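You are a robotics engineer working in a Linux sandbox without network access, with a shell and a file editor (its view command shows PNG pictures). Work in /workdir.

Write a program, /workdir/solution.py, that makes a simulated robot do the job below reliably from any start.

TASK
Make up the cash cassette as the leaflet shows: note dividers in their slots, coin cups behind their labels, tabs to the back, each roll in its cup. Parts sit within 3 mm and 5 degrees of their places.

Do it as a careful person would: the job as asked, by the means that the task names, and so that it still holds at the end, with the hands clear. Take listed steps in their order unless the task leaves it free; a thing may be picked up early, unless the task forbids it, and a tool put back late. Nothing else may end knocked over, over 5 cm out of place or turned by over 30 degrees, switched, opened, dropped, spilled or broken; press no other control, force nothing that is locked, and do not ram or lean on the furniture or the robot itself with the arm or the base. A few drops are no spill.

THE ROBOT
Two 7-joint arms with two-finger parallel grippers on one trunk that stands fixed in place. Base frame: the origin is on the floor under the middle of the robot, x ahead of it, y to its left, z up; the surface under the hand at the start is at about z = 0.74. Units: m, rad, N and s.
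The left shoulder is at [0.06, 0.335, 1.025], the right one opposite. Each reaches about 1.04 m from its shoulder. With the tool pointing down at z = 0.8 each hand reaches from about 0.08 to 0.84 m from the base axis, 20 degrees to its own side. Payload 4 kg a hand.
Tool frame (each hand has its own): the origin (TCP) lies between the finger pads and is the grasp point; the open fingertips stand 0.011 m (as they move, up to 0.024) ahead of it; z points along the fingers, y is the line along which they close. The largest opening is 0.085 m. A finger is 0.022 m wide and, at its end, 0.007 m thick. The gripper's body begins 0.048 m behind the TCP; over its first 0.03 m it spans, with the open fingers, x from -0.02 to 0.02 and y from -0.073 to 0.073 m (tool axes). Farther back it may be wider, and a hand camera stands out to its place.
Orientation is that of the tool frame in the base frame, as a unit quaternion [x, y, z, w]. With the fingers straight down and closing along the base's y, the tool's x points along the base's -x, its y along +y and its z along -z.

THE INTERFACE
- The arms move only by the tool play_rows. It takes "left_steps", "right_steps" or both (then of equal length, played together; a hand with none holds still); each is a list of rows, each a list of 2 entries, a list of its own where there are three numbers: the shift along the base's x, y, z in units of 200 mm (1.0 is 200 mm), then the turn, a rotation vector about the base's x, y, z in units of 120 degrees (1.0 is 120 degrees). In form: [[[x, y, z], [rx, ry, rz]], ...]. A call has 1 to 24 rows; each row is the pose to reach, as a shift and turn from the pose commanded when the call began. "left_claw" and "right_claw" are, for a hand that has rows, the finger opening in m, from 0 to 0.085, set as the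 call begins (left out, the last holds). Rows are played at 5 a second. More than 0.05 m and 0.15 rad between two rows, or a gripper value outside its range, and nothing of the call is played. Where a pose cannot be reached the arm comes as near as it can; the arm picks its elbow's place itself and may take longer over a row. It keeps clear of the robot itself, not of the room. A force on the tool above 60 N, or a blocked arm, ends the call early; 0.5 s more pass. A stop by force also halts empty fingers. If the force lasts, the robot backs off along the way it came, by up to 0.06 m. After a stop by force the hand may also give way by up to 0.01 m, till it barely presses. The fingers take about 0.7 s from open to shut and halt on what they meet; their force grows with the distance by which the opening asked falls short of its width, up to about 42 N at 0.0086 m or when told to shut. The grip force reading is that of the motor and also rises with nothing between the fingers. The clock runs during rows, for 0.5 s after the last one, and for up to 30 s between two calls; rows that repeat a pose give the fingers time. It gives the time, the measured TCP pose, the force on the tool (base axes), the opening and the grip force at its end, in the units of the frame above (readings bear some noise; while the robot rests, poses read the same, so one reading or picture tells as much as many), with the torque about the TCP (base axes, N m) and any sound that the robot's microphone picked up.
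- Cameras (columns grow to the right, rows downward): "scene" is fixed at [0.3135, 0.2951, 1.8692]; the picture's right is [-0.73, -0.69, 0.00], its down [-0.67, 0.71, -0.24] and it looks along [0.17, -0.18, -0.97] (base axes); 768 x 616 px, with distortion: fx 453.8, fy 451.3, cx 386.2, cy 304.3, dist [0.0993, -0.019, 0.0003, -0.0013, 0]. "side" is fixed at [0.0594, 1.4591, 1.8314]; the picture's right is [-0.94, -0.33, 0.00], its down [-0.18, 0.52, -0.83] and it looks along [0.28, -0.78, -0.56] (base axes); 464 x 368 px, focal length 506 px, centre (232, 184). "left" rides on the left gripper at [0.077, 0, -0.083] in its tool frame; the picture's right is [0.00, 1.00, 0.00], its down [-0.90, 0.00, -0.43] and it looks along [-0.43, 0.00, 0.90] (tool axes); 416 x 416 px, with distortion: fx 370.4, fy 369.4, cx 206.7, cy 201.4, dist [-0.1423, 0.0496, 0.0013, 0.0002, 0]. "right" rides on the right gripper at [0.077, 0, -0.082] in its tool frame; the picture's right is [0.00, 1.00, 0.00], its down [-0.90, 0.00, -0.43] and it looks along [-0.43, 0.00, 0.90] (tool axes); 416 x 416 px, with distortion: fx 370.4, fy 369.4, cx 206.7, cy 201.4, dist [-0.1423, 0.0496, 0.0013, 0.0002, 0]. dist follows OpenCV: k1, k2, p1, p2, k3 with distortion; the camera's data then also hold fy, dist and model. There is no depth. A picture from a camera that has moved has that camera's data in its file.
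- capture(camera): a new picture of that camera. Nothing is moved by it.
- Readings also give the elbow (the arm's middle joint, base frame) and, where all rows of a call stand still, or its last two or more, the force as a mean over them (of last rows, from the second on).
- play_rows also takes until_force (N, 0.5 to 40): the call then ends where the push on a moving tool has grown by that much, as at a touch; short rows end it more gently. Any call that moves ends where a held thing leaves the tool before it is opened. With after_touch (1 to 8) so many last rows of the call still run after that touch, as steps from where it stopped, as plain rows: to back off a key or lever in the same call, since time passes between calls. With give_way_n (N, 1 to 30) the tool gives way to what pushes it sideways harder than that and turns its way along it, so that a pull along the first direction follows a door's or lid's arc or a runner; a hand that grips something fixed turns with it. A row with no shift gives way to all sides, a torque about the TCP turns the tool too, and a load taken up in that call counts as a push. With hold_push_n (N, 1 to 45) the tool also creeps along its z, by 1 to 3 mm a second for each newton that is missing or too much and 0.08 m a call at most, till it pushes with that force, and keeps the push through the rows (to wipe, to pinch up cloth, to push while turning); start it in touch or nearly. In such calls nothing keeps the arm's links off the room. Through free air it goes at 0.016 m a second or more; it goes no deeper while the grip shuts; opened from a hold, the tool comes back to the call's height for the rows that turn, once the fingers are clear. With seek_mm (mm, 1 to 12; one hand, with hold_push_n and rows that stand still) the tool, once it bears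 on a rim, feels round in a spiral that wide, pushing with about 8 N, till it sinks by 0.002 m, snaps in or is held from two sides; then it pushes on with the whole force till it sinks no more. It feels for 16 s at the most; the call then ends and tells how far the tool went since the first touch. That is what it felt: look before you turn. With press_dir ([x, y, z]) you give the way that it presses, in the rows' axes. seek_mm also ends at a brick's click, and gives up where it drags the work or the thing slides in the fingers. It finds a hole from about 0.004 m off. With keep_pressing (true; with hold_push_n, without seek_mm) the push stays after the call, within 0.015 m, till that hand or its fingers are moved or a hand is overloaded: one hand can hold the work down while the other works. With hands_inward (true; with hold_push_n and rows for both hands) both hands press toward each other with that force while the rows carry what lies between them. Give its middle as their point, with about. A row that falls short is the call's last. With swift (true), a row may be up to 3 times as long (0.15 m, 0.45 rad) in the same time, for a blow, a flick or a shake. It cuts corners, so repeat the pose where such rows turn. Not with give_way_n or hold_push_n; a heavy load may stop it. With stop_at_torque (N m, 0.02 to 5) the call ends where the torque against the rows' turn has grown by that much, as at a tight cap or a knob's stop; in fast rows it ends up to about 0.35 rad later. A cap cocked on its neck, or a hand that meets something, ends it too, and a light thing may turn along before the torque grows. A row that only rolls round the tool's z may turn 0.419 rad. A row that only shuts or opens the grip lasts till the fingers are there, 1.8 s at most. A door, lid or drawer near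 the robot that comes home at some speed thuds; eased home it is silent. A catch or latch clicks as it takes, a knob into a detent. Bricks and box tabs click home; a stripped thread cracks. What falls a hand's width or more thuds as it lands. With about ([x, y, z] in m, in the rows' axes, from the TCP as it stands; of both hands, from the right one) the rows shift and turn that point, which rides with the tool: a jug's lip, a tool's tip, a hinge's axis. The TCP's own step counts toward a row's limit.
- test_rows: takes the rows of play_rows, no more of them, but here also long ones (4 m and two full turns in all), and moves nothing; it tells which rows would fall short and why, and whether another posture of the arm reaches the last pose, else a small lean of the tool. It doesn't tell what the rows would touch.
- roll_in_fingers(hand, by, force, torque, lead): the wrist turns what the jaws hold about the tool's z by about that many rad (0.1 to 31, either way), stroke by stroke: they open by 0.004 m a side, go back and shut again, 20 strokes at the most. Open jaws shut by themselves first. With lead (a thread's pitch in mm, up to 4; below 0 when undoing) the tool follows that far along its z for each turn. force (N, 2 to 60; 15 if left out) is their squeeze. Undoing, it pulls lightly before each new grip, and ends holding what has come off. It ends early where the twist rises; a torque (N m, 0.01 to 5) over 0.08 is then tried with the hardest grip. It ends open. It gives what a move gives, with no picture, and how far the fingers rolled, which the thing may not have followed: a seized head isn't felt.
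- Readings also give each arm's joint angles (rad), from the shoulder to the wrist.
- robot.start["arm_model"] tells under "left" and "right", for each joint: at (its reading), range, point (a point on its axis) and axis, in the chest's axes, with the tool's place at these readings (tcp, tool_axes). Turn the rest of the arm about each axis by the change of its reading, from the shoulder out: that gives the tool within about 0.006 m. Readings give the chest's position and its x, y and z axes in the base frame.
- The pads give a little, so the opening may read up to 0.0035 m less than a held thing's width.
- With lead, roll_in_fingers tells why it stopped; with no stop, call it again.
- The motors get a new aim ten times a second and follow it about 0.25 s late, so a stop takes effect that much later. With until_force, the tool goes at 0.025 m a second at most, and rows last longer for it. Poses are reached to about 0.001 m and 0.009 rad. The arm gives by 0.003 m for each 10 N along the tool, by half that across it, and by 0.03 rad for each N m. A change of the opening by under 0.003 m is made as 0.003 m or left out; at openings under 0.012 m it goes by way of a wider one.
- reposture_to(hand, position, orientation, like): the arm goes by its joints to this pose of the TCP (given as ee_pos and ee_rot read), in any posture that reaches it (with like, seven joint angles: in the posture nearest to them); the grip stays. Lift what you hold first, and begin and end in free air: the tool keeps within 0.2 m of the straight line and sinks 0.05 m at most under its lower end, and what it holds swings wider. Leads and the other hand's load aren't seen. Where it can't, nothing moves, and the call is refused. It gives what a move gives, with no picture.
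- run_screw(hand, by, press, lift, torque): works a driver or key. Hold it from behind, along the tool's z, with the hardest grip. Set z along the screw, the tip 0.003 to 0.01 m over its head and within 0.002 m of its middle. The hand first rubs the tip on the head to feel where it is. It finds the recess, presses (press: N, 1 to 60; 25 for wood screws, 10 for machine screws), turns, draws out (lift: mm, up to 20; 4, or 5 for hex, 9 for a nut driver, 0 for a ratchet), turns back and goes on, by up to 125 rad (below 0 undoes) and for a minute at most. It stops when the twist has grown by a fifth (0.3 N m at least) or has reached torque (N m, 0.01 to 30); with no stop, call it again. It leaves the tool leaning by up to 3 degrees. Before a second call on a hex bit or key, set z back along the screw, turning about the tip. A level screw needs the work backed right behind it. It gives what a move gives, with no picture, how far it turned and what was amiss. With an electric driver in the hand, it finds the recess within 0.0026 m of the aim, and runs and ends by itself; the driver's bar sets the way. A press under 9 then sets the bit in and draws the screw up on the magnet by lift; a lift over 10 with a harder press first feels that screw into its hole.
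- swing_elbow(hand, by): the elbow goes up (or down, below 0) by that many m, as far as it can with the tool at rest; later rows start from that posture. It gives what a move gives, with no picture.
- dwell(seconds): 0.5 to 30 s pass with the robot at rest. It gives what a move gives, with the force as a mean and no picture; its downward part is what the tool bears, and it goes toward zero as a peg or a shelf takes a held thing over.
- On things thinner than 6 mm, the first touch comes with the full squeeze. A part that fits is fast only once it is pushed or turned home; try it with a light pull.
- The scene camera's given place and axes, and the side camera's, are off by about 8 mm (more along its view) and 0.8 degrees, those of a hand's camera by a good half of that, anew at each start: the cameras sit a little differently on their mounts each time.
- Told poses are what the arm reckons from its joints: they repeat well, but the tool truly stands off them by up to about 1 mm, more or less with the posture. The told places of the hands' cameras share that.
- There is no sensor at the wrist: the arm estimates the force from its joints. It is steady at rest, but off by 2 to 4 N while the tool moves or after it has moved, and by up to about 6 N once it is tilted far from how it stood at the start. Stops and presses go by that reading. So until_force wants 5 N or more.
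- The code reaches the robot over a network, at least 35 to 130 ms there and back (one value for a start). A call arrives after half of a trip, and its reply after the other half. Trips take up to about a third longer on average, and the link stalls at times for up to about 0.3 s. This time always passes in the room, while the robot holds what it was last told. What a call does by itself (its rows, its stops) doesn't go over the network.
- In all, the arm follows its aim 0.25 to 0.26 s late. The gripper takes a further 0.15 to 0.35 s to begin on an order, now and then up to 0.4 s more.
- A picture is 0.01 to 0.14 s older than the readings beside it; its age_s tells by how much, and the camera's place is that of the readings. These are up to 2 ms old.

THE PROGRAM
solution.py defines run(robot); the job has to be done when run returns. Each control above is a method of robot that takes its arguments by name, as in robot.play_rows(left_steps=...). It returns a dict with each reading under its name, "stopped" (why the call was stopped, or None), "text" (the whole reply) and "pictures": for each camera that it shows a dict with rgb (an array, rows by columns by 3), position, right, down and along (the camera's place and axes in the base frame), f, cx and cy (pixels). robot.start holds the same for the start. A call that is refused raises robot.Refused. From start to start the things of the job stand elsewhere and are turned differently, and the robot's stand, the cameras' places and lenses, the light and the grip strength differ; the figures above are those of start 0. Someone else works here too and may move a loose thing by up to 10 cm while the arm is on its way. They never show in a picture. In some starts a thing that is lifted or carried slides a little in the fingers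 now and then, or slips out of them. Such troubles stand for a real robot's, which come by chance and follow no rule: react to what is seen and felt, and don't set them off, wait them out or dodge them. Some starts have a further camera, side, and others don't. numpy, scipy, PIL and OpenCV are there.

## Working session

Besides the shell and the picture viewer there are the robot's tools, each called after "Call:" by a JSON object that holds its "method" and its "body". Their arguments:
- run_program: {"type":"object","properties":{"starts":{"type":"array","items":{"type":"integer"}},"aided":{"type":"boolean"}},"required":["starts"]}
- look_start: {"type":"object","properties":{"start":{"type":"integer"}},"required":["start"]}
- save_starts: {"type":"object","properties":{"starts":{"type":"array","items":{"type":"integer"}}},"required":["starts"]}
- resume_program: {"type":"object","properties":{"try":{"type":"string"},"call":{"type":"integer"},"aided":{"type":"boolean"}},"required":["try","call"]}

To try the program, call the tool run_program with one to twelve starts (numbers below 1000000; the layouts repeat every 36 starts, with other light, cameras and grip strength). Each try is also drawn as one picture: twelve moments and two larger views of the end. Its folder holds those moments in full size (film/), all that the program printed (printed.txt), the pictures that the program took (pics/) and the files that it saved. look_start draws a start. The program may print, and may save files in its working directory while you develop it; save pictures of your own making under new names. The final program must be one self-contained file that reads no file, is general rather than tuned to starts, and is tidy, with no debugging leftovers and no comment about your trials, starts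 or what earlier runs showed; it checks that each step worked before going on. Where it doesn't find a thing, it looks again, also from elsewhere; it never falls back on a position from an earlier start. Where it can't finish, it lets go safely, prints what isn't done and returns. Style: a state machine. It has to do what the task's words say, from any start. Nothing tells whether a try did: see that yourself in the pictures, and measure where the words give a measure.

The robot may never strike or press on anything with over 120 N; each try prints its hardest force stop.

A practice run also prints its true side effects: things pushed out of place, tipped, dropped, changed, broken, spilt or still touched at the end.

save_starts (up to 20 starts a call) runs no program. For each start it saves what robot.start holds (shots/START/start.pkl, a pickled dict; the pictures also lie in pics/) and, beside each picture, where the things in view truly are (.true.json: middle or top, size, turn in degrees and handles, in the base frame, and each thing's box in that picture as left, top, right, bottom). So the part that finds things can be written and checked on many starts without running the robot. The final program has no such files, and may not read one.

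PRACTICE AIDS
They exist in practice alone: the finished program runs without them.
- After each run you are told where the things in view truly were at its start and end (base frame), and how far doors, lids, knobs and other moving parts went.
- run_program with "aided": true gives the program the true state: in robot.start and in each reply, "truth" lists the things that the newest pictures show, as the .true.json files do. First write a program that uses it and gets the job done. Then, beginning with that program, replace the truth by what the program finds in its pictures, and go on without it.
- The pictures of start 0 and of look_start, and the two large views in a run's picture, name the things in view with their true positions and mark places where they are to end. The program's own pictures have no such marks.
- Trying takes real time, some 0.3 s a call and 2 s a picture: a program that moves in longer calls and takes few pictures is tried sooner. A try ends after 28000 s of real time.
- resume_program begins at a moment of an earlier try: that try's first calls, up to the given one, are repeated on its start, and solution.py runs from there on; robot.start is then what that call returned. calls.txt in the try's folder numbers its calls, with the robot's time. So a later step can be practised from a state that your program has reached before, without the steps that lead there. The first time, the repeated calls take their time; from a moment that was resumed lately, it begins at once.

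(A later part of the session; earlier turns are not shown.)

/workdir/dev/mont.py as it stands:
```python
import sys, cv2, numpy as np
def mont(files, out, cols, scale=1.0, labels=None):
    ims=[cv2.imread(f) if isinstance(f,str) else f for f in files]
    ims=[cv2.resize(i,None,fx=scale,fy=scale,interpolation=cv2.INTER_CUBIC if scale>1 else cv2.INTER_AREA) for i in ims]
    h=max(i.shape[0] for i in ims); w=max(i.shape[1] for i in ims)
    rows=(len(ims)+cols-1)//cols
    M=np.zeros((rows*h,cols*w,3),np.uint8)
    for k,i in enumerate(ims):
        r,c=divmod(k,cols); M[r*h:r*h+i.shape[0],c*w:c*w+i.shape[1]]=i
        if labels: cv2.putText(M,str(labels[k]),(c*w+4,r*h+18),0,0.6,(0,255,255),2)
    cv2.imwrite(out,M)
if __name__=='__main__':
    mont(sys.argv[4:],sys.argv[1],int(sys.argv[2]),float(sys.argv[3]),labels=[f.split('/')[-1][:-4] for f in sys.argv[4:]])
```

```bash
cd /workdir && ls -la . src dev && cat src/10_geometry.py src/20_shapes.py
```

```text
.:
total 44
drwxr-xr-x  9 agent agent 4096 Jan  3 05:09 .
drwxr-xr-x 22 root  root  4096 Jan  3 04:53 ..
drwxr-xr-x  2 agent agent 4096 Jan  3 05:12 dev
drwxr-xr-x  2 agent agent 4096 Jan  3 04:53 pics
drwxr-xr-x 13 agent agent 4096 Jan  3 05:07 runs
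drwxr-xr-x 38 agent agent 4096 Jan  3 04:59 shots
-rw-r--r--  1 agent agent 4983 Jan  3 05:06 solution.py
drwxr-xr-x  2 agent agent 4096 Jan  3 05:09 src
drwxr-xr-x  3 agent agent 4096 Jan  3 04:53 start0
drwxr-xr-x  2 agent agent 4096 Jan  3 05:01 view

dev:
total 68
drwxr-xr-x 2 agent agent 4096 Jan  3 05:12 .
drwxr-xr-x 9 agent agent 4096 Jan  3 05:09 ..
-rw-r--r-- 1 agent agent 1194 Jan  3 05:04 ba.py
-rw-r--r-- 1 agent agent 2387 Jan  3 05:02 base.py
-rw-r--r-- 1 agent agent 5381 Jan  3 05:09 cal.pkl
-rw-r--r-- 1 agent agent 1028 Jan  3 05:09 cal.py
-rw-r--r-- 1 agent agent 5381 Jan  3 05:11 cal2.pkl
-rw-r--r-- 1 agent agent 2173 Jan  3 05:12 det.py
-rw-r--r-- 1 agent agent 3010 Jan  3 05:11 geo.py
-rw-r--r-- 1 agent agent 3127 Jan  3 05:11 geo2.py
-rw-r--r-- 1 agent agent  977 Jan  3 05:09 lib.py
-rw-r--r-- 1 agent agent  770 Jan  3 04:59 mont.py
-rw-r--r-- 1 agent agent 1071 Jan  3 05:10 orth2.py
-rw-r--r-- 1 agent agent  772 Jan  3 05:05 ortho.py
-rw-r--r-- 1 agent agent 2768 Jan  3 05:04 tri.py

src:
total 36
drwxr-xr-x 2 agent agent  4096 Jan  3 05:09 .
drwxr-xr-x 9 agent agent  4096 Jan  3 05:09 ..
-rw-r--r-- 1 agent agent  2397 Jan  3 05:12 10_geometry.py
-rw-r--r-- 1 agent agent  6400 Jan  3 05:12 20_shapes.py
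-rw-r--r-- 1 agent agent 13736 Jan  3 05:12 30_vision.py
import itertools
from dataclasses import dataclass
from enum import Enum, auto
from functools import cached_property

import cv2
import numpy as np
from scipy.optimize import least_squares, linear_sum_assignment
from scipy.spatial.transform import Rotation

MM = 0.001
DEG = np.pi / 180
TABLE = 0.74
UP = np.array([0.0, 0.0, 1.0])


# ---------------------------------------------------------------- poses (4 x 4 matrices)

def frame(position=(0, 0, 0), axes=np.eye(3)):
    pose = np.eye(4)
    pose[:3, :3], pose[:3, 3] = axes, position
    return pose


def shift(x=0.0, y=0.0, z=0.0):
    return frame((x, y, z))


def turn(x=0.0, y=0.0, z=0.0):
    return frame(axes=Rotation.from_rotvec((x, y, z)).as_matrix())


def twist(six):
    """The pose made of a shift and a rotation vector."""
    return shift(*six[:3]) @ turn(*six[3:])


def untwist(pose):
    return np.r_[pose[:3, 3], Rotation.from_matrix(pose[:3, :3]).as_rotvec()]


def inverse(pose):
    return np.linalg.inv(pose)


def carry(pose, points):
    return np.asarray(points) @ pose[:3, :3].T + pose[:3, 3]


def heading(pose):
    return np.arctan2(pose[1, 0], pose[0, 0])


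def wrap(angle, period=2 * np.pi):
    return (angle + period / 2) % period - period / 2


def unit(vectors):
    return vectors / np.maximum(np.linalg.norm(vectors, axis=-1, keepdims=True), 1e-12)


def apart(a, b):
    """Distance and angle between two poses."""
    six = untwist(inverse(a) @ b)
    return np.linalg.norm(six[:3]), np.linalg.norm(six[3:])


def box(x0, x1, y0, y1, z0, z1):
    """A box, given in mm, as its low and its high corner in m."""
    return np.sort(np.array([[x0, y0, z0], [x1, y1, z1]]) * MM, axis=0)


def corners(solid):
    return np.array(list(itertools.product(*solid.T)))


def inside(points, boxes, margin=0.0):
    points = np.asarray(points)[:, None]
    return ((points > boxes[:, 0] - margin) & (points < boxes[:, 1] + margin)).all(2).any(1)


def hidden(points, eye, boxes, margin=0.0):
    """Which of the points have one of the boxes between them and the eye."""
    way = eye - points
    way = np.where(np.abs(way) < 1e-9, 1e-9, way)[:, None]
    low = (boxes[:, 0] - margin - points[:, None]) / way
    high = (boxes[:, 1] + margin - points[:, None]) / way
    enter = np.maximum(np.minimum(low, high).max(2), 0)
    leave = np.minimum(np.maximum(low, high).min(2), 1)
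    return (enter < leave).any(1)


# ---------------------------------------------------------------- the shapes of the things

@dataclass
class Edges:
    """Points on edges, the way each edge runs and, where known, the way to its brighter side."""
    points: np.ndarray
    along: np.ndarray
    brighter: np.ndarray

    def __getitem__(self, keep):
        return Edges(self.points[keep], self.along[keep], self.brighter[keep])


def dotted(start, end, spacing, trim=1.5 * MM):
    length = np.linalg.norm(end - start)
    trim = min(trim, length / 4)
    count = max(int(np.ceil((length - 2 * trim) / spacing)), min(int(length / MM), 4))
    at = trim + (np.arange(count) + 0.5) / count * (length - 2 * trim)
    return start + np.outer(at / length, end - start)


def lattice(solid, counts):
    axes = [np.linspace(low, high, count + 2)[1:-1] for low, high, count in zip(*solid, counts)]
    return np.array(list(itertools.product(*axes)))


class Solid:
    """A thing made of boxes, with bright rectangles printed on its top faces."""

    def __init__(self, boxes, prints=(), spacing=4 * MM, trim=1.5 * MM, lying_edges_only=False):
        self.boxes = np.array(boxes)
        self.bounds = np.array([self.boxes[:, 0].min(0), self.boxes[:, 1].max(0)])
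        rows = []
        for solid in self.boxes:
            for start, end, first, second in self._box_edges(solid):
                if lying_edges_only and not second[2]:
                    continue
                for point in dotted(start, end, spacing, trim):
                    beside = [point + (first - second) * 2e-4, point + (second - first) * 2e-4]
                    if not inside(beside, self.boxes).any():
                        rows.append((point, unit(end - start), first, second, np.zeros(3)))
        for patch in prints:
            for start, end, first, second in self._box_edges(patch):
                if second[2] > 0:
                    rows += [(point, unit(end - start), UP, UP, -first)
                             for point in dotted(start, end, 3.5 * MM)]
        self.points, self.along, self.first, self.second, self.ink = np.swapaxes(rows, 0, 1)
        self.core = lattice(self.bounds, (7, 3, 1))
        self.core[:, 2] = np.median(self.boxes[:, :, 2].mean(1))

    @staticmethod
    def _box_edges(solid):
        for (a, b), i, j in itertools.product(((0, 1), (0, 2), (1, 2)), (0, 1), (0, 1)):
            ends = solid.copy()
            ends[:, a], ends[:, b] = solid[i, a], solid[j, b]
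            yield ends[0], ends[1], np.eye(3)[a] * (2 * i - 1), np.eye(3)[b] * (2 * j - 1)

    def edges(self, eye, up):
        """The edges that show from the eye; of two faces, the one turned upward is the brighter."""
        sight = unit(eye - self.points)
        first, second = (self.first * sight).sum(1), (self.second * sight).sum(1)
        crease = (np.minimum(first, second) > 0.02) & ~self.ink.any(1)
        lit = (self.first - self.second) @ up
        toward = (self.first - self.second) * np.sign(lit)[:, None]
        shows = (np.maximum(first, second) > 0) & ~(crease & (np.abs(lit) < 0.3))
        shows &= ~hidden(self.points + (self.first + self.second) * 1e-4, eye, self.boxes)
        return Edges(self.points, self.along, np.where(crease[:, None], toward, self.ink))[shows]


class Cylinder:
    """A roll, lying along its own x."""

    def __init__(self, diameter, length):
        self.radius, self.length = diameter * MM / 2, length * MM
        self.bounds = np.outer([-1, 1], [self.length / 2, self.radius, self.radius])
        self.boxes = self.bounds[None]
        self.core = lattice(self.bounds * [1.15, 1, 1], (7, 3, 1))

    @staticmethod
    def _spokes(angles):
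        return np.c_[np.zeros(len(angles)), np.cos(angles), np.sin(angles)]

    def edges(self, eye, up):
        """Its outline from the eye: two flanks and, at each end, half of the rim."""
        axis = np.array([1.0, 0.0, 0.0])
        end = axis * self.length / 2
        facing = np.arctan2(eye[2], eye[1])
        half = np.arccos(min(self.radius / np.hypot(eye[1], eye[2]), 1))
        points, along = [], []
        for side in (-1, 1):
            flank = self.radius * self._spokes([facing + side * half])[0]
            points.append(dotted(flank - end, flank + end, 3 * MM))
            along.append(np.tile(axis, (len(points[-1]), 1)))
            middle = facing + np.pi * (side * eye[0] > self.length / 2)
            spokes = self._spokes(middle + np.arcsin(np.linspace(-0.8, 0.8, 11)))
            points.append(side * end + spokes * (self.radius - 0.6 * MM))
            along.append(np.cross(axis, spokes))
        points = np.vstack(points)
        return Edges(points, np.vstack(along), np.zeros_like(points))


# The cassette's x runs from its middle to its back, its y to its left; z = 0 is the table.
BAY_SIDES = (3.5 - np.arange(8)) * 44
RIB_SIDES = (4 - np.arange(9)) * 44
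SLOT_SIDES = (88, 0, -88)
BAY_MIDDLE, SLOT_MIDDLE = -70.3, 67.15
FLOOR, LEDGE, WALL = 4, 22.7, 34.2
LABELS = [box(-147, -130.8, y - 19.15, y + 19.15, LEDGE, LEDGE) for y in BAY_SIDES]
COMB = [(-177.3, -91.75), (-84.25, -3.75), (3.75, 84.25), (91.75, 177.3)]
CASSETTE = Solid(
    [box(-149, -129, -180.1, 180.1, 0, LEDGE), box(-129, 145.3, -177.3, 177.3, 0, FLOOR),
     box(-129, 148.7, -180.1, -177.3, 0, WALL), box(-129, 148.7, 177.3, 180.1, 0, WALL),
     box(-13.6, -10.9, -177.3, 177.3, FLOOR, WALL), box(145.3, 148.7, -177.3, 177.3, 0, WALL)]
    + [box(x0, x1, y0, y1, FLOOR, WALL) for x0, x1 in ((-10.9, -5.9), (139.7, 145.3)) for y0, y1 in COMB],
    prints=LABELS, spacing=5 * MM, lying_edges_only=True)
RIBS = Solid([box(-127, -13.6, y - 1.4, y + 1.4, FLOOR, 22) for y in RIB_SIDES], spacing=20 * MM)

# A cup's x points to its tab.
RIM, TAB = 30, 54
CUP = Solid([box(-55, 55, -20, -17.3, 0, RIM), box(-55, 55, 17.3, 20, 0, RIM),
             box(-55, -52.4, -17.3, 17.3, 0, RIM), box(52.4, 55, -17.3, 17.3, 0, TAB),
             box(-52.4, 52.4, -17.3, 17.3, 0, 3)], spacing=3 * MM)
DIVIDER = Solid([box(-77.4, 77.4, -1.45, 1.45, -24, 24)], spacing=3 * MM, trim=4 * MM)
RACK = Solid([box(-50, 50, y0, y1, 0, 18.4) for y0, y1 in ((-48, -34), (-30, -2), (2, 30), (34, 48))])
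RACK_SLOTS = [shift(0, y * MM, 29 * MM) for y in (-32, 0, 32)]
ROLLS = [Cylinder(*size) for size in ((16.7, 84), (19.2, 84), (21.7, 84), (20.2, 77.7),
                                      (22.7, 86.1), (24.7, 95.7), (23.7, 58.8), (26.2, 55.5))]
```

```bash
cd /workdir && cat src/30_vision.py
```

```text
# ---------------------------------------------------------------- pictures and model fitting

def tip_reach(opening):
    """How far the fingertips stand ahead of the TCP: the fingers swing on links."""
    link = 0.0571
    return 0.024 - link + np.sqrt(link ** 2 - (opening / 2 - 0.0063) ** 2)


def finger_boxes(opening):
    tip, half = tip_reach(opening) / MM, opening / 2 / MM
    return np.array([solid for s in (-1, 1) for solid in (
        box(-11, 11, s * half, s * (half + 7.5), tip - 38, tip),
        box(-14, 14, s * half, s * (half + 22), tip - 70, tip - 36))])


class Mount:
    """How a camera truly sits, as a correction to its told pose, and what it makes of grey."""

    def __init__(self):
        self.error = np.eye(4)
        self.grey = np.ones(3, np.float32)


class View:
    def __init__(self, picture, mount, tool=None, opening=None):
        self.told = frame(picture["position"], Rotation.from_matrix(
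            np.c_[picture["right"], picture["down"], picture["along"]]).as_matrix())
        self.mount, self.tool, self.opening = mount, tool, opening
        self.focal = np.array([picture["f"], picture.get("fy", picture["f"])])
        self.centre = np.array([picture["cx"], picture["cy"]])
        self.lens = np.asarray(picture.get("dist", np.zeros(5)))
        self.rgb = cv2.GaussianBlur(np.asarray(picture["rgb"], np.float32) / 255, (0, 0), 0.7)
        self.size = np.array(self.rgb.shape[1::-1])

    @property
    def pose(self):
        return self.told @ self.mount.error

    def project(self, points):
        local = carry(inverse(self.pose), points)
        depth = np.maximum(local[..., 2], 1e-3)
        x, y = local[..., 0] / depth, local[..., 1] / depth
        k1, k2, p1, p2, k3 = self.lens
        r = np.minimum(x * x + y * y, 2.0)
        gain = 1 + r * (k1 + r * (k2 + r * k3))
        bent = np.stack([x * gain + 2 * p1 * x * y + p2 * (r + 2 * x * x),
                         y * gain + 2 * p2 * x * y + p1 * (r + 2 * y * y)], -1)
        return bent * self.focal + self.centre

    def ground(self, pixel, height):
        """The point at that height which shows at the pixel."""
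        bent = (np.asarray(pixel, float) - self.centre) / self.focal
        ray = self.pose[:3, :3] @ np.r_[cv2.undistortPoints(bent[None, None], np.eye(3), self.lens)[0, 0], 1]
        return self.pose[:3, 3] + ray * (height - self.pose[2, 3]) / min(ray[2], -0.2)

    @cached_property
    def hsv(self):
        """Hue, saturation and brightness, free of the cast and with the table's brightness near 1."""
        hsv = cv2.cvtColor(cv2.GaussianBlur(self.rgb, (0, 0), 1) / self.mount.grey, cv2.COLOR_RGB2HSV)
        hsv[..., 2] /= np.clip(np.percentile(hsv[..., 2], 90), 0.7, None)
        return hsv

    @cached_property
    def edge_maps(self):
        """For each of 12 directions, how clear an edge lies across it near each pixel."""
        right, down = (cv2.Sobel(self.rgb, cv2.CV_32F, *order) / 8 for order in ((1, 0), (0, 1)))
        power = (right ** 2 + down ** 2).mean(2)
        maps = []
        for angle in np.arange(12) * np.pi / 12:
            part = ((right * np.cos(angle) + down * np.sin(angle)) ** 2).mean(2)
            level = (part / (part + 0.018 ** 2) * (part / (power + 1e-9)) ** 4).astype(np.float32)
            maps.append(cv2.GaussianBlur(cv2.dilate(level, np.ones((3, 3))), (0, 0), 1.3))
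        return np.array(maps)

    def colours(self, pixels):
        grid = np.clip(pixels, -10, 3000).astype(np.float32).reshape(len(pixels), -1, 2)
        found = cv2.remap(self.rgb, grid, None, cv2.INTER_LINEAR, borderMode=cv2.BORDER_REPLICATE)
        return found.reshape(*pixels.shape[:-1], 3)

    def shows(self, points, others=()):
        """Which points lie in the picture, behind neither a finger nor one of the others."""
        pixels = self.project(points)
        seen = ((pixels > 4) & (pixels < self.size - 5)).all(1)
        covers = [(shape.boxes, pose, 0.8 * MM) for shape, pose in others]
        if self.tool is not None:
            covers.append((finger_boxes(self.opening), self.tool, 2 * MM))
        for boxes, pose, margin in covers:
            back = inverse(pose)
            seen[seen] = ~hidden(carry(back, points[seen]), carry(back, self.pose[:3, 3]), boxes, margin)
        return seen


class Trace:
    """A shape's edges laid into a view, and how strong an edge the picture has beside each."""
    STEP = 0.5

    def __init__(self, view, shape, pose, reach, others=()):
        edges = shape.edges(carry(inverse(pose), view.pose[:3, 3]), pose[2, :3])
        whole = max(len(edges.points), 1)
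        edges = edges[view.shows(carry(pose, edges.points), others)]
        spots = carry(pose, edges.points)
        pixels = view.project(spots)
        moves = np.stack([(view.project(spots + axis * 1e-5) - pixels) / 1e-5 for axis in pose[:3, :3].T], 2)
        run = np.einsum("nij,nj->ni", moves, edges.along)
        keep = np.linalg.norm(run, axis=1) > 0.12 * np.linalg.norm(moves, axis=(1, 2))
        edges, moves, run, self.pixels = edges[keep], moves[keep], unit(run[keep]), pixels[keep]
        self.view, self.edges, self.share = view, edges, len(self.pixels) / whole
        self.normals = run[:, ::-1] * [1, -1]
        across = np.einsum("ni,nij->nj", self.normals, moves)
        self.slopes = np.c_[across, np.cross(edges.points, across)]
        self.offsets = np.arange(-np.ceil(reach), np.ceil(reach) + 0.1, self.STEP)
        self.strength = np.zeros((0, len(self.offsets)))
        if len(self.pixels):
            self.strength = self._strength(run, np.sign((across * edges.brighter).sum(1)))

    def _strength(self, run, sign):
        steps = np.r_[self.offsets[0] - self.STEP, self.offsets, self.offsets[-1] + self.STEP]
        line = self.pixels[:, None] + steps[:, None] * self.normals[:, None]
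        colours = sum(self.view.colours(line + k * run[:, None]) for k in (-1.5, 0, 1.5)) / 3
        change = colours[:, 2:] - colours[:, :-2]
        return np.sqrt((change ** 2).mean(2)) * (change.sum(2) * sign[:, None] >= 0)

    def votes(self, twists, blur):
        """How well the edges would sit after each of these small changes of the pose."""
        if not len(self.pixels):
            return np.zeros(len(twists))
        level = (self.strength ** 2 / (self.strength ** 2 + 0.025 ** 2)).astype(np.float32)
        level = cv2.GaussianBlur(level, (0, 1), blur / self.STEP)
        index = np.rint((self.slopes @ twists.T - self.offsets[0]) / self.STEP).astype(np.intp)
        return np.take_along_axis(level, np.clip(index, 0, level.shape[1] - 1), 1).sum(0)

    def matches(self):
        """For each point the offset in pixels to the nearest clear edge, and a weight."""
        before, here, after = self.strength[:, :-2], self.strength[:, 1:-1], self.strength[:, 2:]
        near = np.exp(-(self.offsets[1:-1] / self.offsets[-1]) ** 2 * 1.5)
        merit = np.where((here > before) & (here >= after) & (here > 0.009), np.sqrt(here) * near, 0)
        best = (np.arange(len(merit)), merit.argmax(1))
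        a, b, c = before[best], here[best], after[best]
        fine = np.clip(0.5 * (c - a) / np.maximum(2 * b - a - c, 1e-9), -1, 1)
        return self.offsets[best[1] + 1] + fine * self.STEP, (merit[best] > 0) * b / (b + 0.02)


@dataclass
class Fit:
    pose: np.ndarray
    quality: float
    share: float


FLAT = np.array([10 * MM, 10 * MM, 0, 0, 0, 10 * DEG])
FREE = np.array([10 * MM, 10 * MM, 10 * MM, 10 * DEG, 10 * DEG, 10 * DEG])


def search(views, shape, pose, span, others=(), budget=6000):
    """The best pose on a grid that spans so much, along and about the shape's own axes."""
    probes = [Trace(view, shape, pose, 1, others) for view in views]
    slopes = np.abs(np.vstack([probe.slopes for probe in probes]))
    if len(slopes) < 8:
        return pose
    sweep = np.percentile(slopes, 90, axis=0) * span
    pitch = 1.0
    while np.prod(2 * np.ceil(sweep / pitch) + 1) > budget:
        pitch *= 1.1
    axes = [np.linspace(-s, s, 2 * int(np.ceil(w / pitch)) + 1) for s, w in zip(span, sweep)]
    twists = np.stack(np.meshgrid(*axes), -1).reshape(-1, 6)
    reach = min((slopes @ span).max() + 3, 120)
    votes = sum(Trace(view, shape, pose, reach, others).votes(twists, 0.45 * pitch) for view in views)
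    return pose @ twist(twists[votes.argmax()])


def refine(views, shape, pose, slack, others=(), reaches=(4, 3, 2, 2)):
    """Draw the shape's edges onto those in the pictures; slack tells how freely the pose may move."""
    start = pose
    for reach in reaches:
        traces = [Trace(view, shape, pose, reach, others) for view in views]
        slopes = np.vstack([trace.slopes for trace in traces]) * slack
        if len(slopes) < 8:
            return Fit(pose, 0.0, 0.0)
        gaps, weights = np.hstack([trace.matches() for trace in traces])
        gone = untwist(inverse(start) @ pose) / np.maximum(slack, 1e-9) * (slack > 0)
        step = np.zeros(6)
        for width in (reach, reach / 2, reach / 4, reach / 4):
            trust = weights / (1 + ((gaps - slopes @ step) / width) ** 2)
            step = np.linalg.solve(slopes.T @ (slopes * trust[:, None]) + 4 * np.eye(6),
                                   slopes.T @ (gaps * trust) - 4 * gone)
        pose = pose @ twist(step * slack)
    agree = (weights > 0) & (np.abs(gaps - slopes @ step) < 1.0)
    return Fit(pose, agree.mean(), max(trace.share for trace in traces))


def locate(views, shape, pose, span, others=(), slack=None):
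    for scale in (1, 0.3):
        pose = search(views, shape, pose, span * scale, others)
    return refine(views, shape, pose, span if slack is None else slack, others)


def calibrate(views, poses):
    """Solve for the camera's mount and the cassette's pose from views of it from several sides."""
    mount, first = views[0].mount, poses[0]
    values = np.r_[untwist(mount.error), first[:2, 3], heading(first)]

    def place(values):
        return shift(*values[6:8], TABLE) @ turn(z=values[8])

    def misses(values):
        mount.error = twist(values[:6])
        rows = [values[:6] / [0.004, 0.004, 0.006, 0.008, 0.008, 0.008]]
        for trace, (gaps, weights) in found:
            pixels = trace.view.project(carry(place(values), trace.edges.points))
            rows.append((((pixels - trace.pixels) * trace.normals).sum(1) - gaps) * weights)
        return np.concatenate(rows)

    traces = [Trace(view, CASSETTE, pose, 2) for view, pose in zip(views, poses)]
    found = [(trace, trace.matches()) for trace in traces]
    values = least_squares(misses, values, loss="soft_l1", x_scale=0.01).x
    return place(values), np.sqrt(np.mean(misses(values) ** 2))


@dataclass(frozen=True)
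class Colour:
    """A hue in degrees, or without one a shade of grey within a range of brightness."""
    hue: float = None
    vivid: float = 0.35
    shade: tuple = (0.0, 2.0)

    def likeness(self, hsv):
        hue, saturation, value = np.moveaxis(hsv, -1, 0)
        if self.hue is None:
            off = np.maximum(np.maximum(self.shade[0] - value, value - self.shade[1]), 0)
            return np.clip((0.36 - saturation) / 0.14, 0, 1) * np.exp(-(off / 0.08) ** 2)
        return (np.exp(-(wrap(hue - self.hue, 360) / (14 if self.hue < 90 else 30)) ** 4)
                * np.clip((saturation - self.vivid) / 0.12 + 1, 0, 1) * (value > 0.1))

    def share(self, view, points):
        """How much of what shows of these points has the colour."""
        columns, rows = np.rint(view.project(points[view.shows(points)])).astype(int).T
        return self.likeness(view.hsv[rows, columns]).mean() if len(rows) else 0.0


def candidates(view, shape, colour, stances, count, turns=36, tile=60):
    """Rough poses at which the shape might show, in one of the stances and turned any way."""
    tint = colour.likeness(view.hsv)
    layers = np.pad(np.concatenate([view.edge_maps, tint[None]]), ((0, 0), (1, 1), (1, 1)))
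    found = []
    for top, left in itertools.product(range(0, view.size[1], tile), range(0, view.size[0], tile)):
        rows, columns = np.nonzero(cv2.blur(tint[top:top + tile, left:left + tile], (9, 9))[::3, ::3] > 0.25)
        if not len(rows):
            continue
        pixels = np.c_[columns * 3 + left, rows * 3 + top]
        for stance, angle in itertools.product(stances, np.arange(turns) * 10 * DEG):
            pose = turn(z=angle) @ stance
            middle = carry(pose, shape.core).mean(0)
            anchor = view.ground(pixels.mean(0), middle[2])
            posed = shift(*(anchor - middle)) @ pose
            edges = shape.edges(carry(inverse(posed), view.pose[:3, 3]), posed[2, :3])
            edges = edges[::max(len(edges.points) // 50, 1)]
            marks = view.project(carry(posed, np.vstack([edges.points, shape.core])))
            n = len(edges.points)
            run = view.project(carry(posed, edges.points + edges.along * MM)) - marks[:n]
            layer = np.r_[np.rint(np.arctan2(run[:, 0], -run[:, 1]) * 12 / np.pi) % 12, [12] * len(shape.core)]
            at = np.clip(pixels[:, None] + np.rint(marks - view.project(anchor)).astype(int) + 1, 0, view.size + 1)
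            values = layers[layer.astype(int), at[..., 1], at[..., 0]]
            scores = values[:, :n].mean(1) * (0.3 + values[:, n:].mean(1))
            found.append((scores.max(), pixels[scores.argmax()], pose, middle))
    chosen = []
    for _, pixel, pose, middle in sorted(found, key=lambda entry: -entry[0]):
        pose = shift(*(view.ground(pixel, middle[2]) - middle)) @ pose
        if all(np.any(np.array(apart(pose, other)) > (12 * MM, 25 * DEG)) for other in chosen):
            chosen.append(pose)
        if len(chosen) == count:
            break
    return chosen
```

```bash
cd /workdir && cat dev/lib.py dev/base.py dev/cal.py dev/det.py; cat solution.py | tail -80
```

```text
import glob,pickle,sys,os,time
sys.path.insert(0,'/workdir/dev')
from mont import mont
for _f in sorted(glob.glob('/workdir/src/[0-9]*.py')): exec(compile(open(_f).read(),_f,'exec'))
np.set_printoptions(suppress=True,precision=2,linewidth=200)
def loadv(run,name,mount,opening=0.085):
    p=pickle.load(open(f'/workdir/runs/{run}/{name}.pkl','rb')); v=View(p,mount)
    v.tool=v.told@inverse(frame((0.0765,0,-0.0825),Rotation.from_matrix(np.c_[[0,1,0],[-0.9025,0,-0.431],[-0.431,0,0.9025]]).as_matrix())); v.opening=opening; v.raw=p['rgb']; return v
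def draw(v,items,sc=2,others=()):
    im=cv2.resize((getattr(v,'raw',v.rgb*255))[...,::-1].astype(np.uint8),None,fx=sc,fy=sc,interpolation=cv2.INTER_CUBIC)
    for sh,po in items:
        t=Trace(v,sh,po,2,others); g,w=t.matches()
        for p,gg,ww in zip(t.pixels,g,w):
            cv2.circle(im,tuple(np.rint(((p+.5)*sc-.5)*4).astype(int)),4,(0,200,0) if ww>0 and abs(gg)<1 else (255,0,255),-1,cv2.LINE_AA,2)
    return im
import numpy as np, cv2, pickle
from scipy.spatial.transform import Rotation as Rot, Slerp
DOWN=Rot.from_quat([0,1,0,0])
def ori(yaw=0,pitch=0,roll=0):
    return Rot.from_euler('z',yaw,degrees=True)*Rot.from_euler('y',-pitch,degrees=True)*Rot.from_euler('x',roll,degrees=True)*DOWN
class R:
    def __init__(s,robot):
        s.r=robot; s.last=robot.start; s.n=0
        s.cmd={h:(np.array(s.last[h+'_ee_pos']),Rot.from_quat(s.last[h+'_ee_rot'])) for h in('left','right')}
    def sync(s,h): s.cmd[h]=(np.array(s.last[h+'_ee_pos']),Rot.from_quat(s.last[h+'_ee_rot']))
    def go(s,h,p,q=None,claw=None,step=0.04,hold=0,**kw):
        p0,q0=s.cmd[h]; p=np.array(p,float); q=q0 if q is None else q
        rv=(q*q0.inv()).as_rotvec()
        n=max(1,int(np.ceil(max(np.linalg.norm(p-p0)/step,np.linalg.norm(rv)/0.13))))
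        poses=[(p0+(p-p0)*k/n,Rot.from_rotvec(rv*k/n)*q0) for k in range(1,n+1)]+[(p,q)]*hold
        while poses:
            ch,poses=poses[:24],poses[24:]
            a,b=s.cmd[h]
            rows=[[((x-a)/0.2).tolist(),((y*b.inv()).as_rotvec()/np.radians(120)).tolist()] for x,y in ch]
            k={h+'_steps':rows}
            if claw is not None:k[h+'_claw']=claw
            s.last=s.r.play_rows(**k,**kw); s.cmd[h]=ch[-1]
            if s.last['stopped']:
                print('STOP',s.last['stopped']); s.sync(h); break
            if np.linalg.norm(np.array(s.last[h+'_ee_pos'])-s.cmd[h][0])>0.008 or (Rot.from_quat(s.last[h+'_ee_rot'])*s.cmd[h][1].inv()).magnitude()>0.04:
                print('SHORT',s.last['text']); s.sync(h); break
        L=s.last
        print(h,'t',L['time_s'],'aim',p.round(4),'err mm',((np.array(L[h+'_ee_pos'])-p)*1000).round(1),'rot',np.degrees((Rot.from_quat(L[h+'_ee_rot'])*q.inv()).as_rotvec()).round(2),'F',L[h+'_contact_force'],'w',L[h+'_gripper_width'],L[h+'_grip_force'],L[h+'_joint angles'],list(L.get('pictures',{})))
        return L
    def cap(s,c,name):
        o=s.r.capture(camera=c); p=o['pictures'][c]
        d=dict(p); d['read']={k:v for k,v in o.items() if k not in('pictures',)}
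        pickle.dump(d,open(name+'.pkl','wb')); cv2.imwrite(name+'.png',p['rgb'][...,::-1]); return o
    def look(s,h,target,dist,name,yaw=0,pitch=0,**kw):
        q=ori(yaw,pitch); al=q.apply([-0.43,0,0.903])
        p=np.array(target)-al*dist-q.apply([0.077,0,-0.083])
        s.go(h,p,q,hold=1,**kw); return s.cap(h,name)
from lib import *
out={};ims=[]
for s in [10,22,19,31,7,35,9,23]:
    run=f'006_start{s}'; c=pickle.load(open(f'/workdir/runs/{run}/c.pkl','rb'))
    for h in('left','right'):
        t=time.time();m=Mount(); V=[loadv(run,f'{h}_c{k}',m) for k in range(6)]
        p=locate(V[:1],CASSETTE,shift(c[0],c[1],TABLE),np.array([.05,.05,0,0,0,3*DEG])).pose
        F=[locate([v],CASSETTE,p,np.array([.025,.025,.008,0,0,1.5*DEG]),slack=FREE) for v in V]
        P,e=calibrate(V,[f.pose for f in F])
        F2=[refine([v],CASSETTE,P,FREE) for v in V]; P,e=calibrate(V,[f.pose for f in F2])
        F3=[refine([v],CASSETTE,P,FLAT) for v in V]
        print(s,h,np.array([f.quality for f in F]),'rms%.2f'%e,P[:2,3]*1000,'%.2f'%(heading(P)/DEG),untwist(m.error)/[MM,MM,MM,DEG,DEG,DEG],np.array([apart(f.pose,P)[0]*1000 for f in F3]),'%.1fs'%(time.time()-t))
        out[s,h]=(m.error,P)
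        if s==22 and h=='left': mont([draw(v,[(CASSETTE,P)],1.5) for v in V],'/workdir/view/a.png',3)
pickle.dump(out,open('/workdir/dev/cal.pkl','wb'))
from lib import *
cal=pickle.load(open('cal2.pkl','rb'))
H=[None,None,0,217,24,130,50,280]
CC=[Colour(shade=(0.68,2)),Colour(shade=(0.3,0.6))]+[Colour(h) for h in H[2:]]
RC=[Colour(shade=(0.92,2)),Colour(shade=(0.5,0.88))]+[Colour(h,0.7 if h==24 else 0.35) for h in H[2:]]
LOADED=Solid(list(RACK.boxes)+[carry(s,DIVIDER.boxes[0]) for s in RACK_SLOTS])
for s in [10,22,19,31,35,9,23]:
    run=f'006_start{s}';T=pickle.load(open(f'/workdir/runs/{run}/truth.pkl','rb'))
    for h in('left','right'):
        if (s,h)==(19,'right'): continue
        t0=time.time()
        m=Mount();v=loadv(run,h+'_c0',m);P=cal[s,h][1]
        F=sorted([locate([v],CASSETTE,c,FLAT*[1.5,1.5,0,0,0,.6]+[0,0,.015,0,0,0],slack=FREE) for c in candidates(v,CASSETTE,Colour(shade=(0,.6)),[shift(z=TABLE)],3,tile=140)],key=lambda f:-f.quality)
        print(s,h,'cas',['%.2f/%.0f'%(f.quality,apart(f.pose,P)[0]/MM) for f in F],end=' ')
        m.error=cal[s,h][0]; g=np.median(v.colours(v.project(carry(P,lattice(box(0,100,-160,160,4,4),(9,15,1))))),0); m.grey=g/g.mean()
        v=loadv(run,h+'_s0',m); print(m.grey)
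        for k in range(8):
            sh,col,z,n=(CUP,CC[k],TABLE,36) if h=='left' else (ROLLS[k],RC[k],0.7497+ROLLS[k].radius,18)
            F=[locate([v],sh,c,FLAT*.7) for c in candidates(v,sh,col,[shift(z=z)],4,n)]
            sc=[(f.quality,col.share(v,carry(f.pose,sh.core))) for f in F]; o=np.argsort([-a*(.5+b) for a,b in sc]); f=F[o[0]]
            j=3+k if h=='left' else 11+k; e='?'
            if j<16: e='%.0f,%.0f'%(np.linalg.norm(f.pose[:2,3]-T[j]['centre'][:2])/MM,wrap(heading(f.pose)/DEG-T[j]['yaw']-90,n*10))
            px=np.rint(v.project(carry(f.pose,sh.core))).astype(int).clip(0,415); hs=np.median(v.hsv[px[:,1],px[:,0]],0)
            print(' %d[%s] q%.2f c%.1f (%.2f) %.0f/%.1f/%.2f'%(k,e,*sc[o[0]],sc[o[1]][0],*hs),end='')
        if h=='right':
            v=loadv(run,'right_s1',m); F=[locate([v],LOADED,c,FLAT*.7) for c in candidates(v,LOADED,Colour(shade=(0,.6)),[shift(z=TABLE)],3,18)]
            print(' rack',['%.2f/%.0f'%(f.quality,np.linalg.norm(f.pose[:2,3]-T[1]['centre'][:2])/MM) for f in F],end='')
        print(' %.0fs'%(time.time()-t0))
import numpy as np, cv2, pickle
from scipy.spatial.transform import Rotation as Rot, Slerp
DOWN=Rot.from_quat([0,1,0,0])
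def ori(yaw=0,pitch=0,roll=0):
    return Rot.from_euler('z',yaw,degrees=True)*Rot.from_euler('y',-pitch,degrees=True)*Rot.from_euler('x',roll,degrees=True)*DOWN
class R:
    def __init__(s,robot):
        s.r=robot; s.last=robot.start; s.n=0
        s.cmd={h:(np.array(s.last[h+'_ee_pos']),Rot.from_quat(s.last[h+'_ee_rot'])) for h in('left','right')}
    def sync(s,h): s.cmd[h]=(np.array(s.last[h+'_ee_pos']),Rot.from_quat(s.last[h+'_ee_rot']))
    def go(s,h,p,q=None,claw=None,step=0.04,hold=0,**kw):
        p0,q0=s.cmd[h]; p=np.array(p,float); q=q0 if q is None else q
        rv=(q*q0.inv()).as_rotvec()
        n=max(1,int(np.ceil(max(np.linalg.norm(p-p0)/step,np.linalg.norm(rv)/0.13))))
        poses=[(p0+(p-p0)*k/n,Rot.from_rotvec(rv*k/n)*q0) for k in range(1,n+1)]+[(p,q)]*hold
        while poses:
            ch,poses=poses[:24],poses[24:]
            a,b=s.cmd[h]
            rows=[[((x-a)/0.2).tolist(),((y*b.inv()).as_rotvec()/np.radians(120)).tolist()] for x,y in ch]
            k={h+'_steps':rows}
            if claw is not None:k[h+'_claw']=claw
            s.last=s.r.play_rows(**k,**kw); s.cmd[h]=ch[-1]
            if s.last['stopped']:
                print('STOP',s.last['stopped']); s.sync(h); break
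            if np.linalg.norm(np.array(s.last[h+'_ee_pos'])-s.cmd[h][0])>0.008 or (Rot.from_quat(s.last[h+'_ee_rot'])*s.cmd[h][1].inv()).magnitude()>0.04:
                print('SHORT',s.last['text']); s.sync(h); break
        L=s.last
        print(h,'t',L['time_s'],'aim',p.round(4),'err mm',((np.array(L[h+'_ee_pos'])-p)*1000).round(1),'rot',np.degrees((Rot.from_quat(L[h+'_ee_rot'])*q.inv()).as_rotvec()).round(2),'F',L[h+'_contact_force'],'w',L[h+'_gripper_width'],L[h+'_grip_force'],L[h+'_joint angles'],list(L.get('pictures',{})))
        return L
    def cap(s,c,name):
        o=s.r.capture(camera=c); p=o['pictures'][c]
        d=dict(p); d['read']={k:v for k,v in o.items() if k not in('pictures',)}
        pickle.dump(d,open(name+'.pkl','wb')); cv2.imwrite(name+'.png',p['rgb'][...,::-1]); return o
    def look(s,h,target,dist,name,yaw=0,pitch=0,**kw):
        q=ori(yaw,pitch); al=q.apply([-0.43,0,0.903])
        p=np.array(target)-al*dist-q.apply([0.077,0,-0.083])
        s.go(h,p,q,hold=1,**kw); return s.cap(h,name)
def proj(p,X):
    Y=(X-p['position'])@np.c_[p['right'],p['down'],p['along']]; x=Y[...,0]/Y[...,2];y=Y[...,1]/Y[...,2];r=x*x+y*y;k=p.get('dist',np.zeros(5));g=1+k[0]*r+k[1]*r*r
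    return (x*g*p['f']+p['cx']).astype('f4'),(y*g*p.get('fy',p['f'])+p['cy']).astype('f4')
def run(robot):
    r=R(robot); T=robot.start['truth']; pickle.dump(T,open('truth.pkl','wb'))
    for h,s in(('left',1),('right',-1)):
        r.go(h,[0.42,0.42*s,1.08],ori(90*s)); r.go(h,[0.36,0.58*s,1.08],ori(180*s))
    p=r.cap('scene','scene')['pictures']['scene']
    xs,ys=np.meshgrid(np.arange(0.3,1.0,0.004),np.arange(-0.4,0.4,0.004),indexing='ij')
    g=cv2.remap(p['rgb'].max(2),*proj(p,np.dstack([xs,ys,xs*0+0.76])),1).astype('f4')
    b=cv2.blur(g,(89,74))-cv2.blur(g,(99,84)); b[:45]=b[-45:]=0;b[:,:50]=b[:,-50:]=0
    k=np.argmin(b); c=np.array([xs.flat[k],ys.flat[k],0.76]); print('cas',c); pickle.dump(c,open('c.pkl','wb'))
    for h,s in(('left',1),('right',-1)):
        r.look(h,[0.55,0.35*s,0.76],0.46,h+'_s0',yaw=180,pitch=-25)
        r.look(h,[0.76,0.33*s,0.76],0.44,h+'_s1',yaw=180,pitch=-28)
        r.look(h,[0.55,0.0,0.76],0.46,h+'_c0',yaw=180,pitch=-20)
        r.look(h,c+[-0.08,0.06*s,0],0.28,h+'_c1',yaw=90,pitch=0)
        r.look(h,c+[-0.08,0.06*s,0],0.26,h+'_c2',yaw=180,pitch=0)
        r.look(h,c+[-0.08,0.06*s,0],0.28,h+'_c3',yaw=270,pitch=0)
        r.look(h,c+[-0.08,-0.06*s,0],0.22,h+'_c4',yaw=180,pitch=-28)
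        r.look(h,c+[0.04,0.06*s,0],0.26,h+'_c5',yaw=180,pitch=-30)
        if s>0:
            for t in T:
                if 'cup' in t['name']:
                    q=np.array(t['centre']); r.look(h,q,0.2,'cup_'+t['name'].replace(' ','_'),yaw=180,pitch=-25 if q[0]>0.6 else 0)
        else:
            for t in T[11:14]:
                q=np.array(t['centre']); r.look(h,q,0.2,'roll_'+t['name'].replace(' ','_'),yaw=180,pitch=-25 if q[0]>0.55 else 0)
            q=np.array(T[14]['centre']); r.look(h,q+[0.05,0.03,0],0.25,'roll_side',yaw=110)
            r.look(h,q+[0.0,0.03,0],0.2,'roll_ten',yaw=180,pitch=-15)
            q=np.array(T[1]['centre'])
            r.look(h,q,0.26,'rack0',yaw=180,pitch=-38)
            r.look(h,q,0.22,'rack1',yaw=180,pitch=-28)
            for k,a in enumerate((70,-70)):
                r.go(h,q+[-0.08,0,0.16],Rot.from_euler('y',-22,degrees=True)*ori(180+a),claw=0.02,hold=2); r.cap(h,f'rack{k+2}')
        r.go(h,np.array(r.last[h+'_ee_pos'])+[-0.03,0,0.06])
        r.go(h,[0.36,0.58*s,1.08],ori(180*s))
    r.go('left',[0.6,0.6,1.0],claw=0.0,hold=2); r.cap('left','f0')
    r.go('left',[0.6,0.6,1.0],claw=0.04,hold=5); r.cap('left','f40')
```

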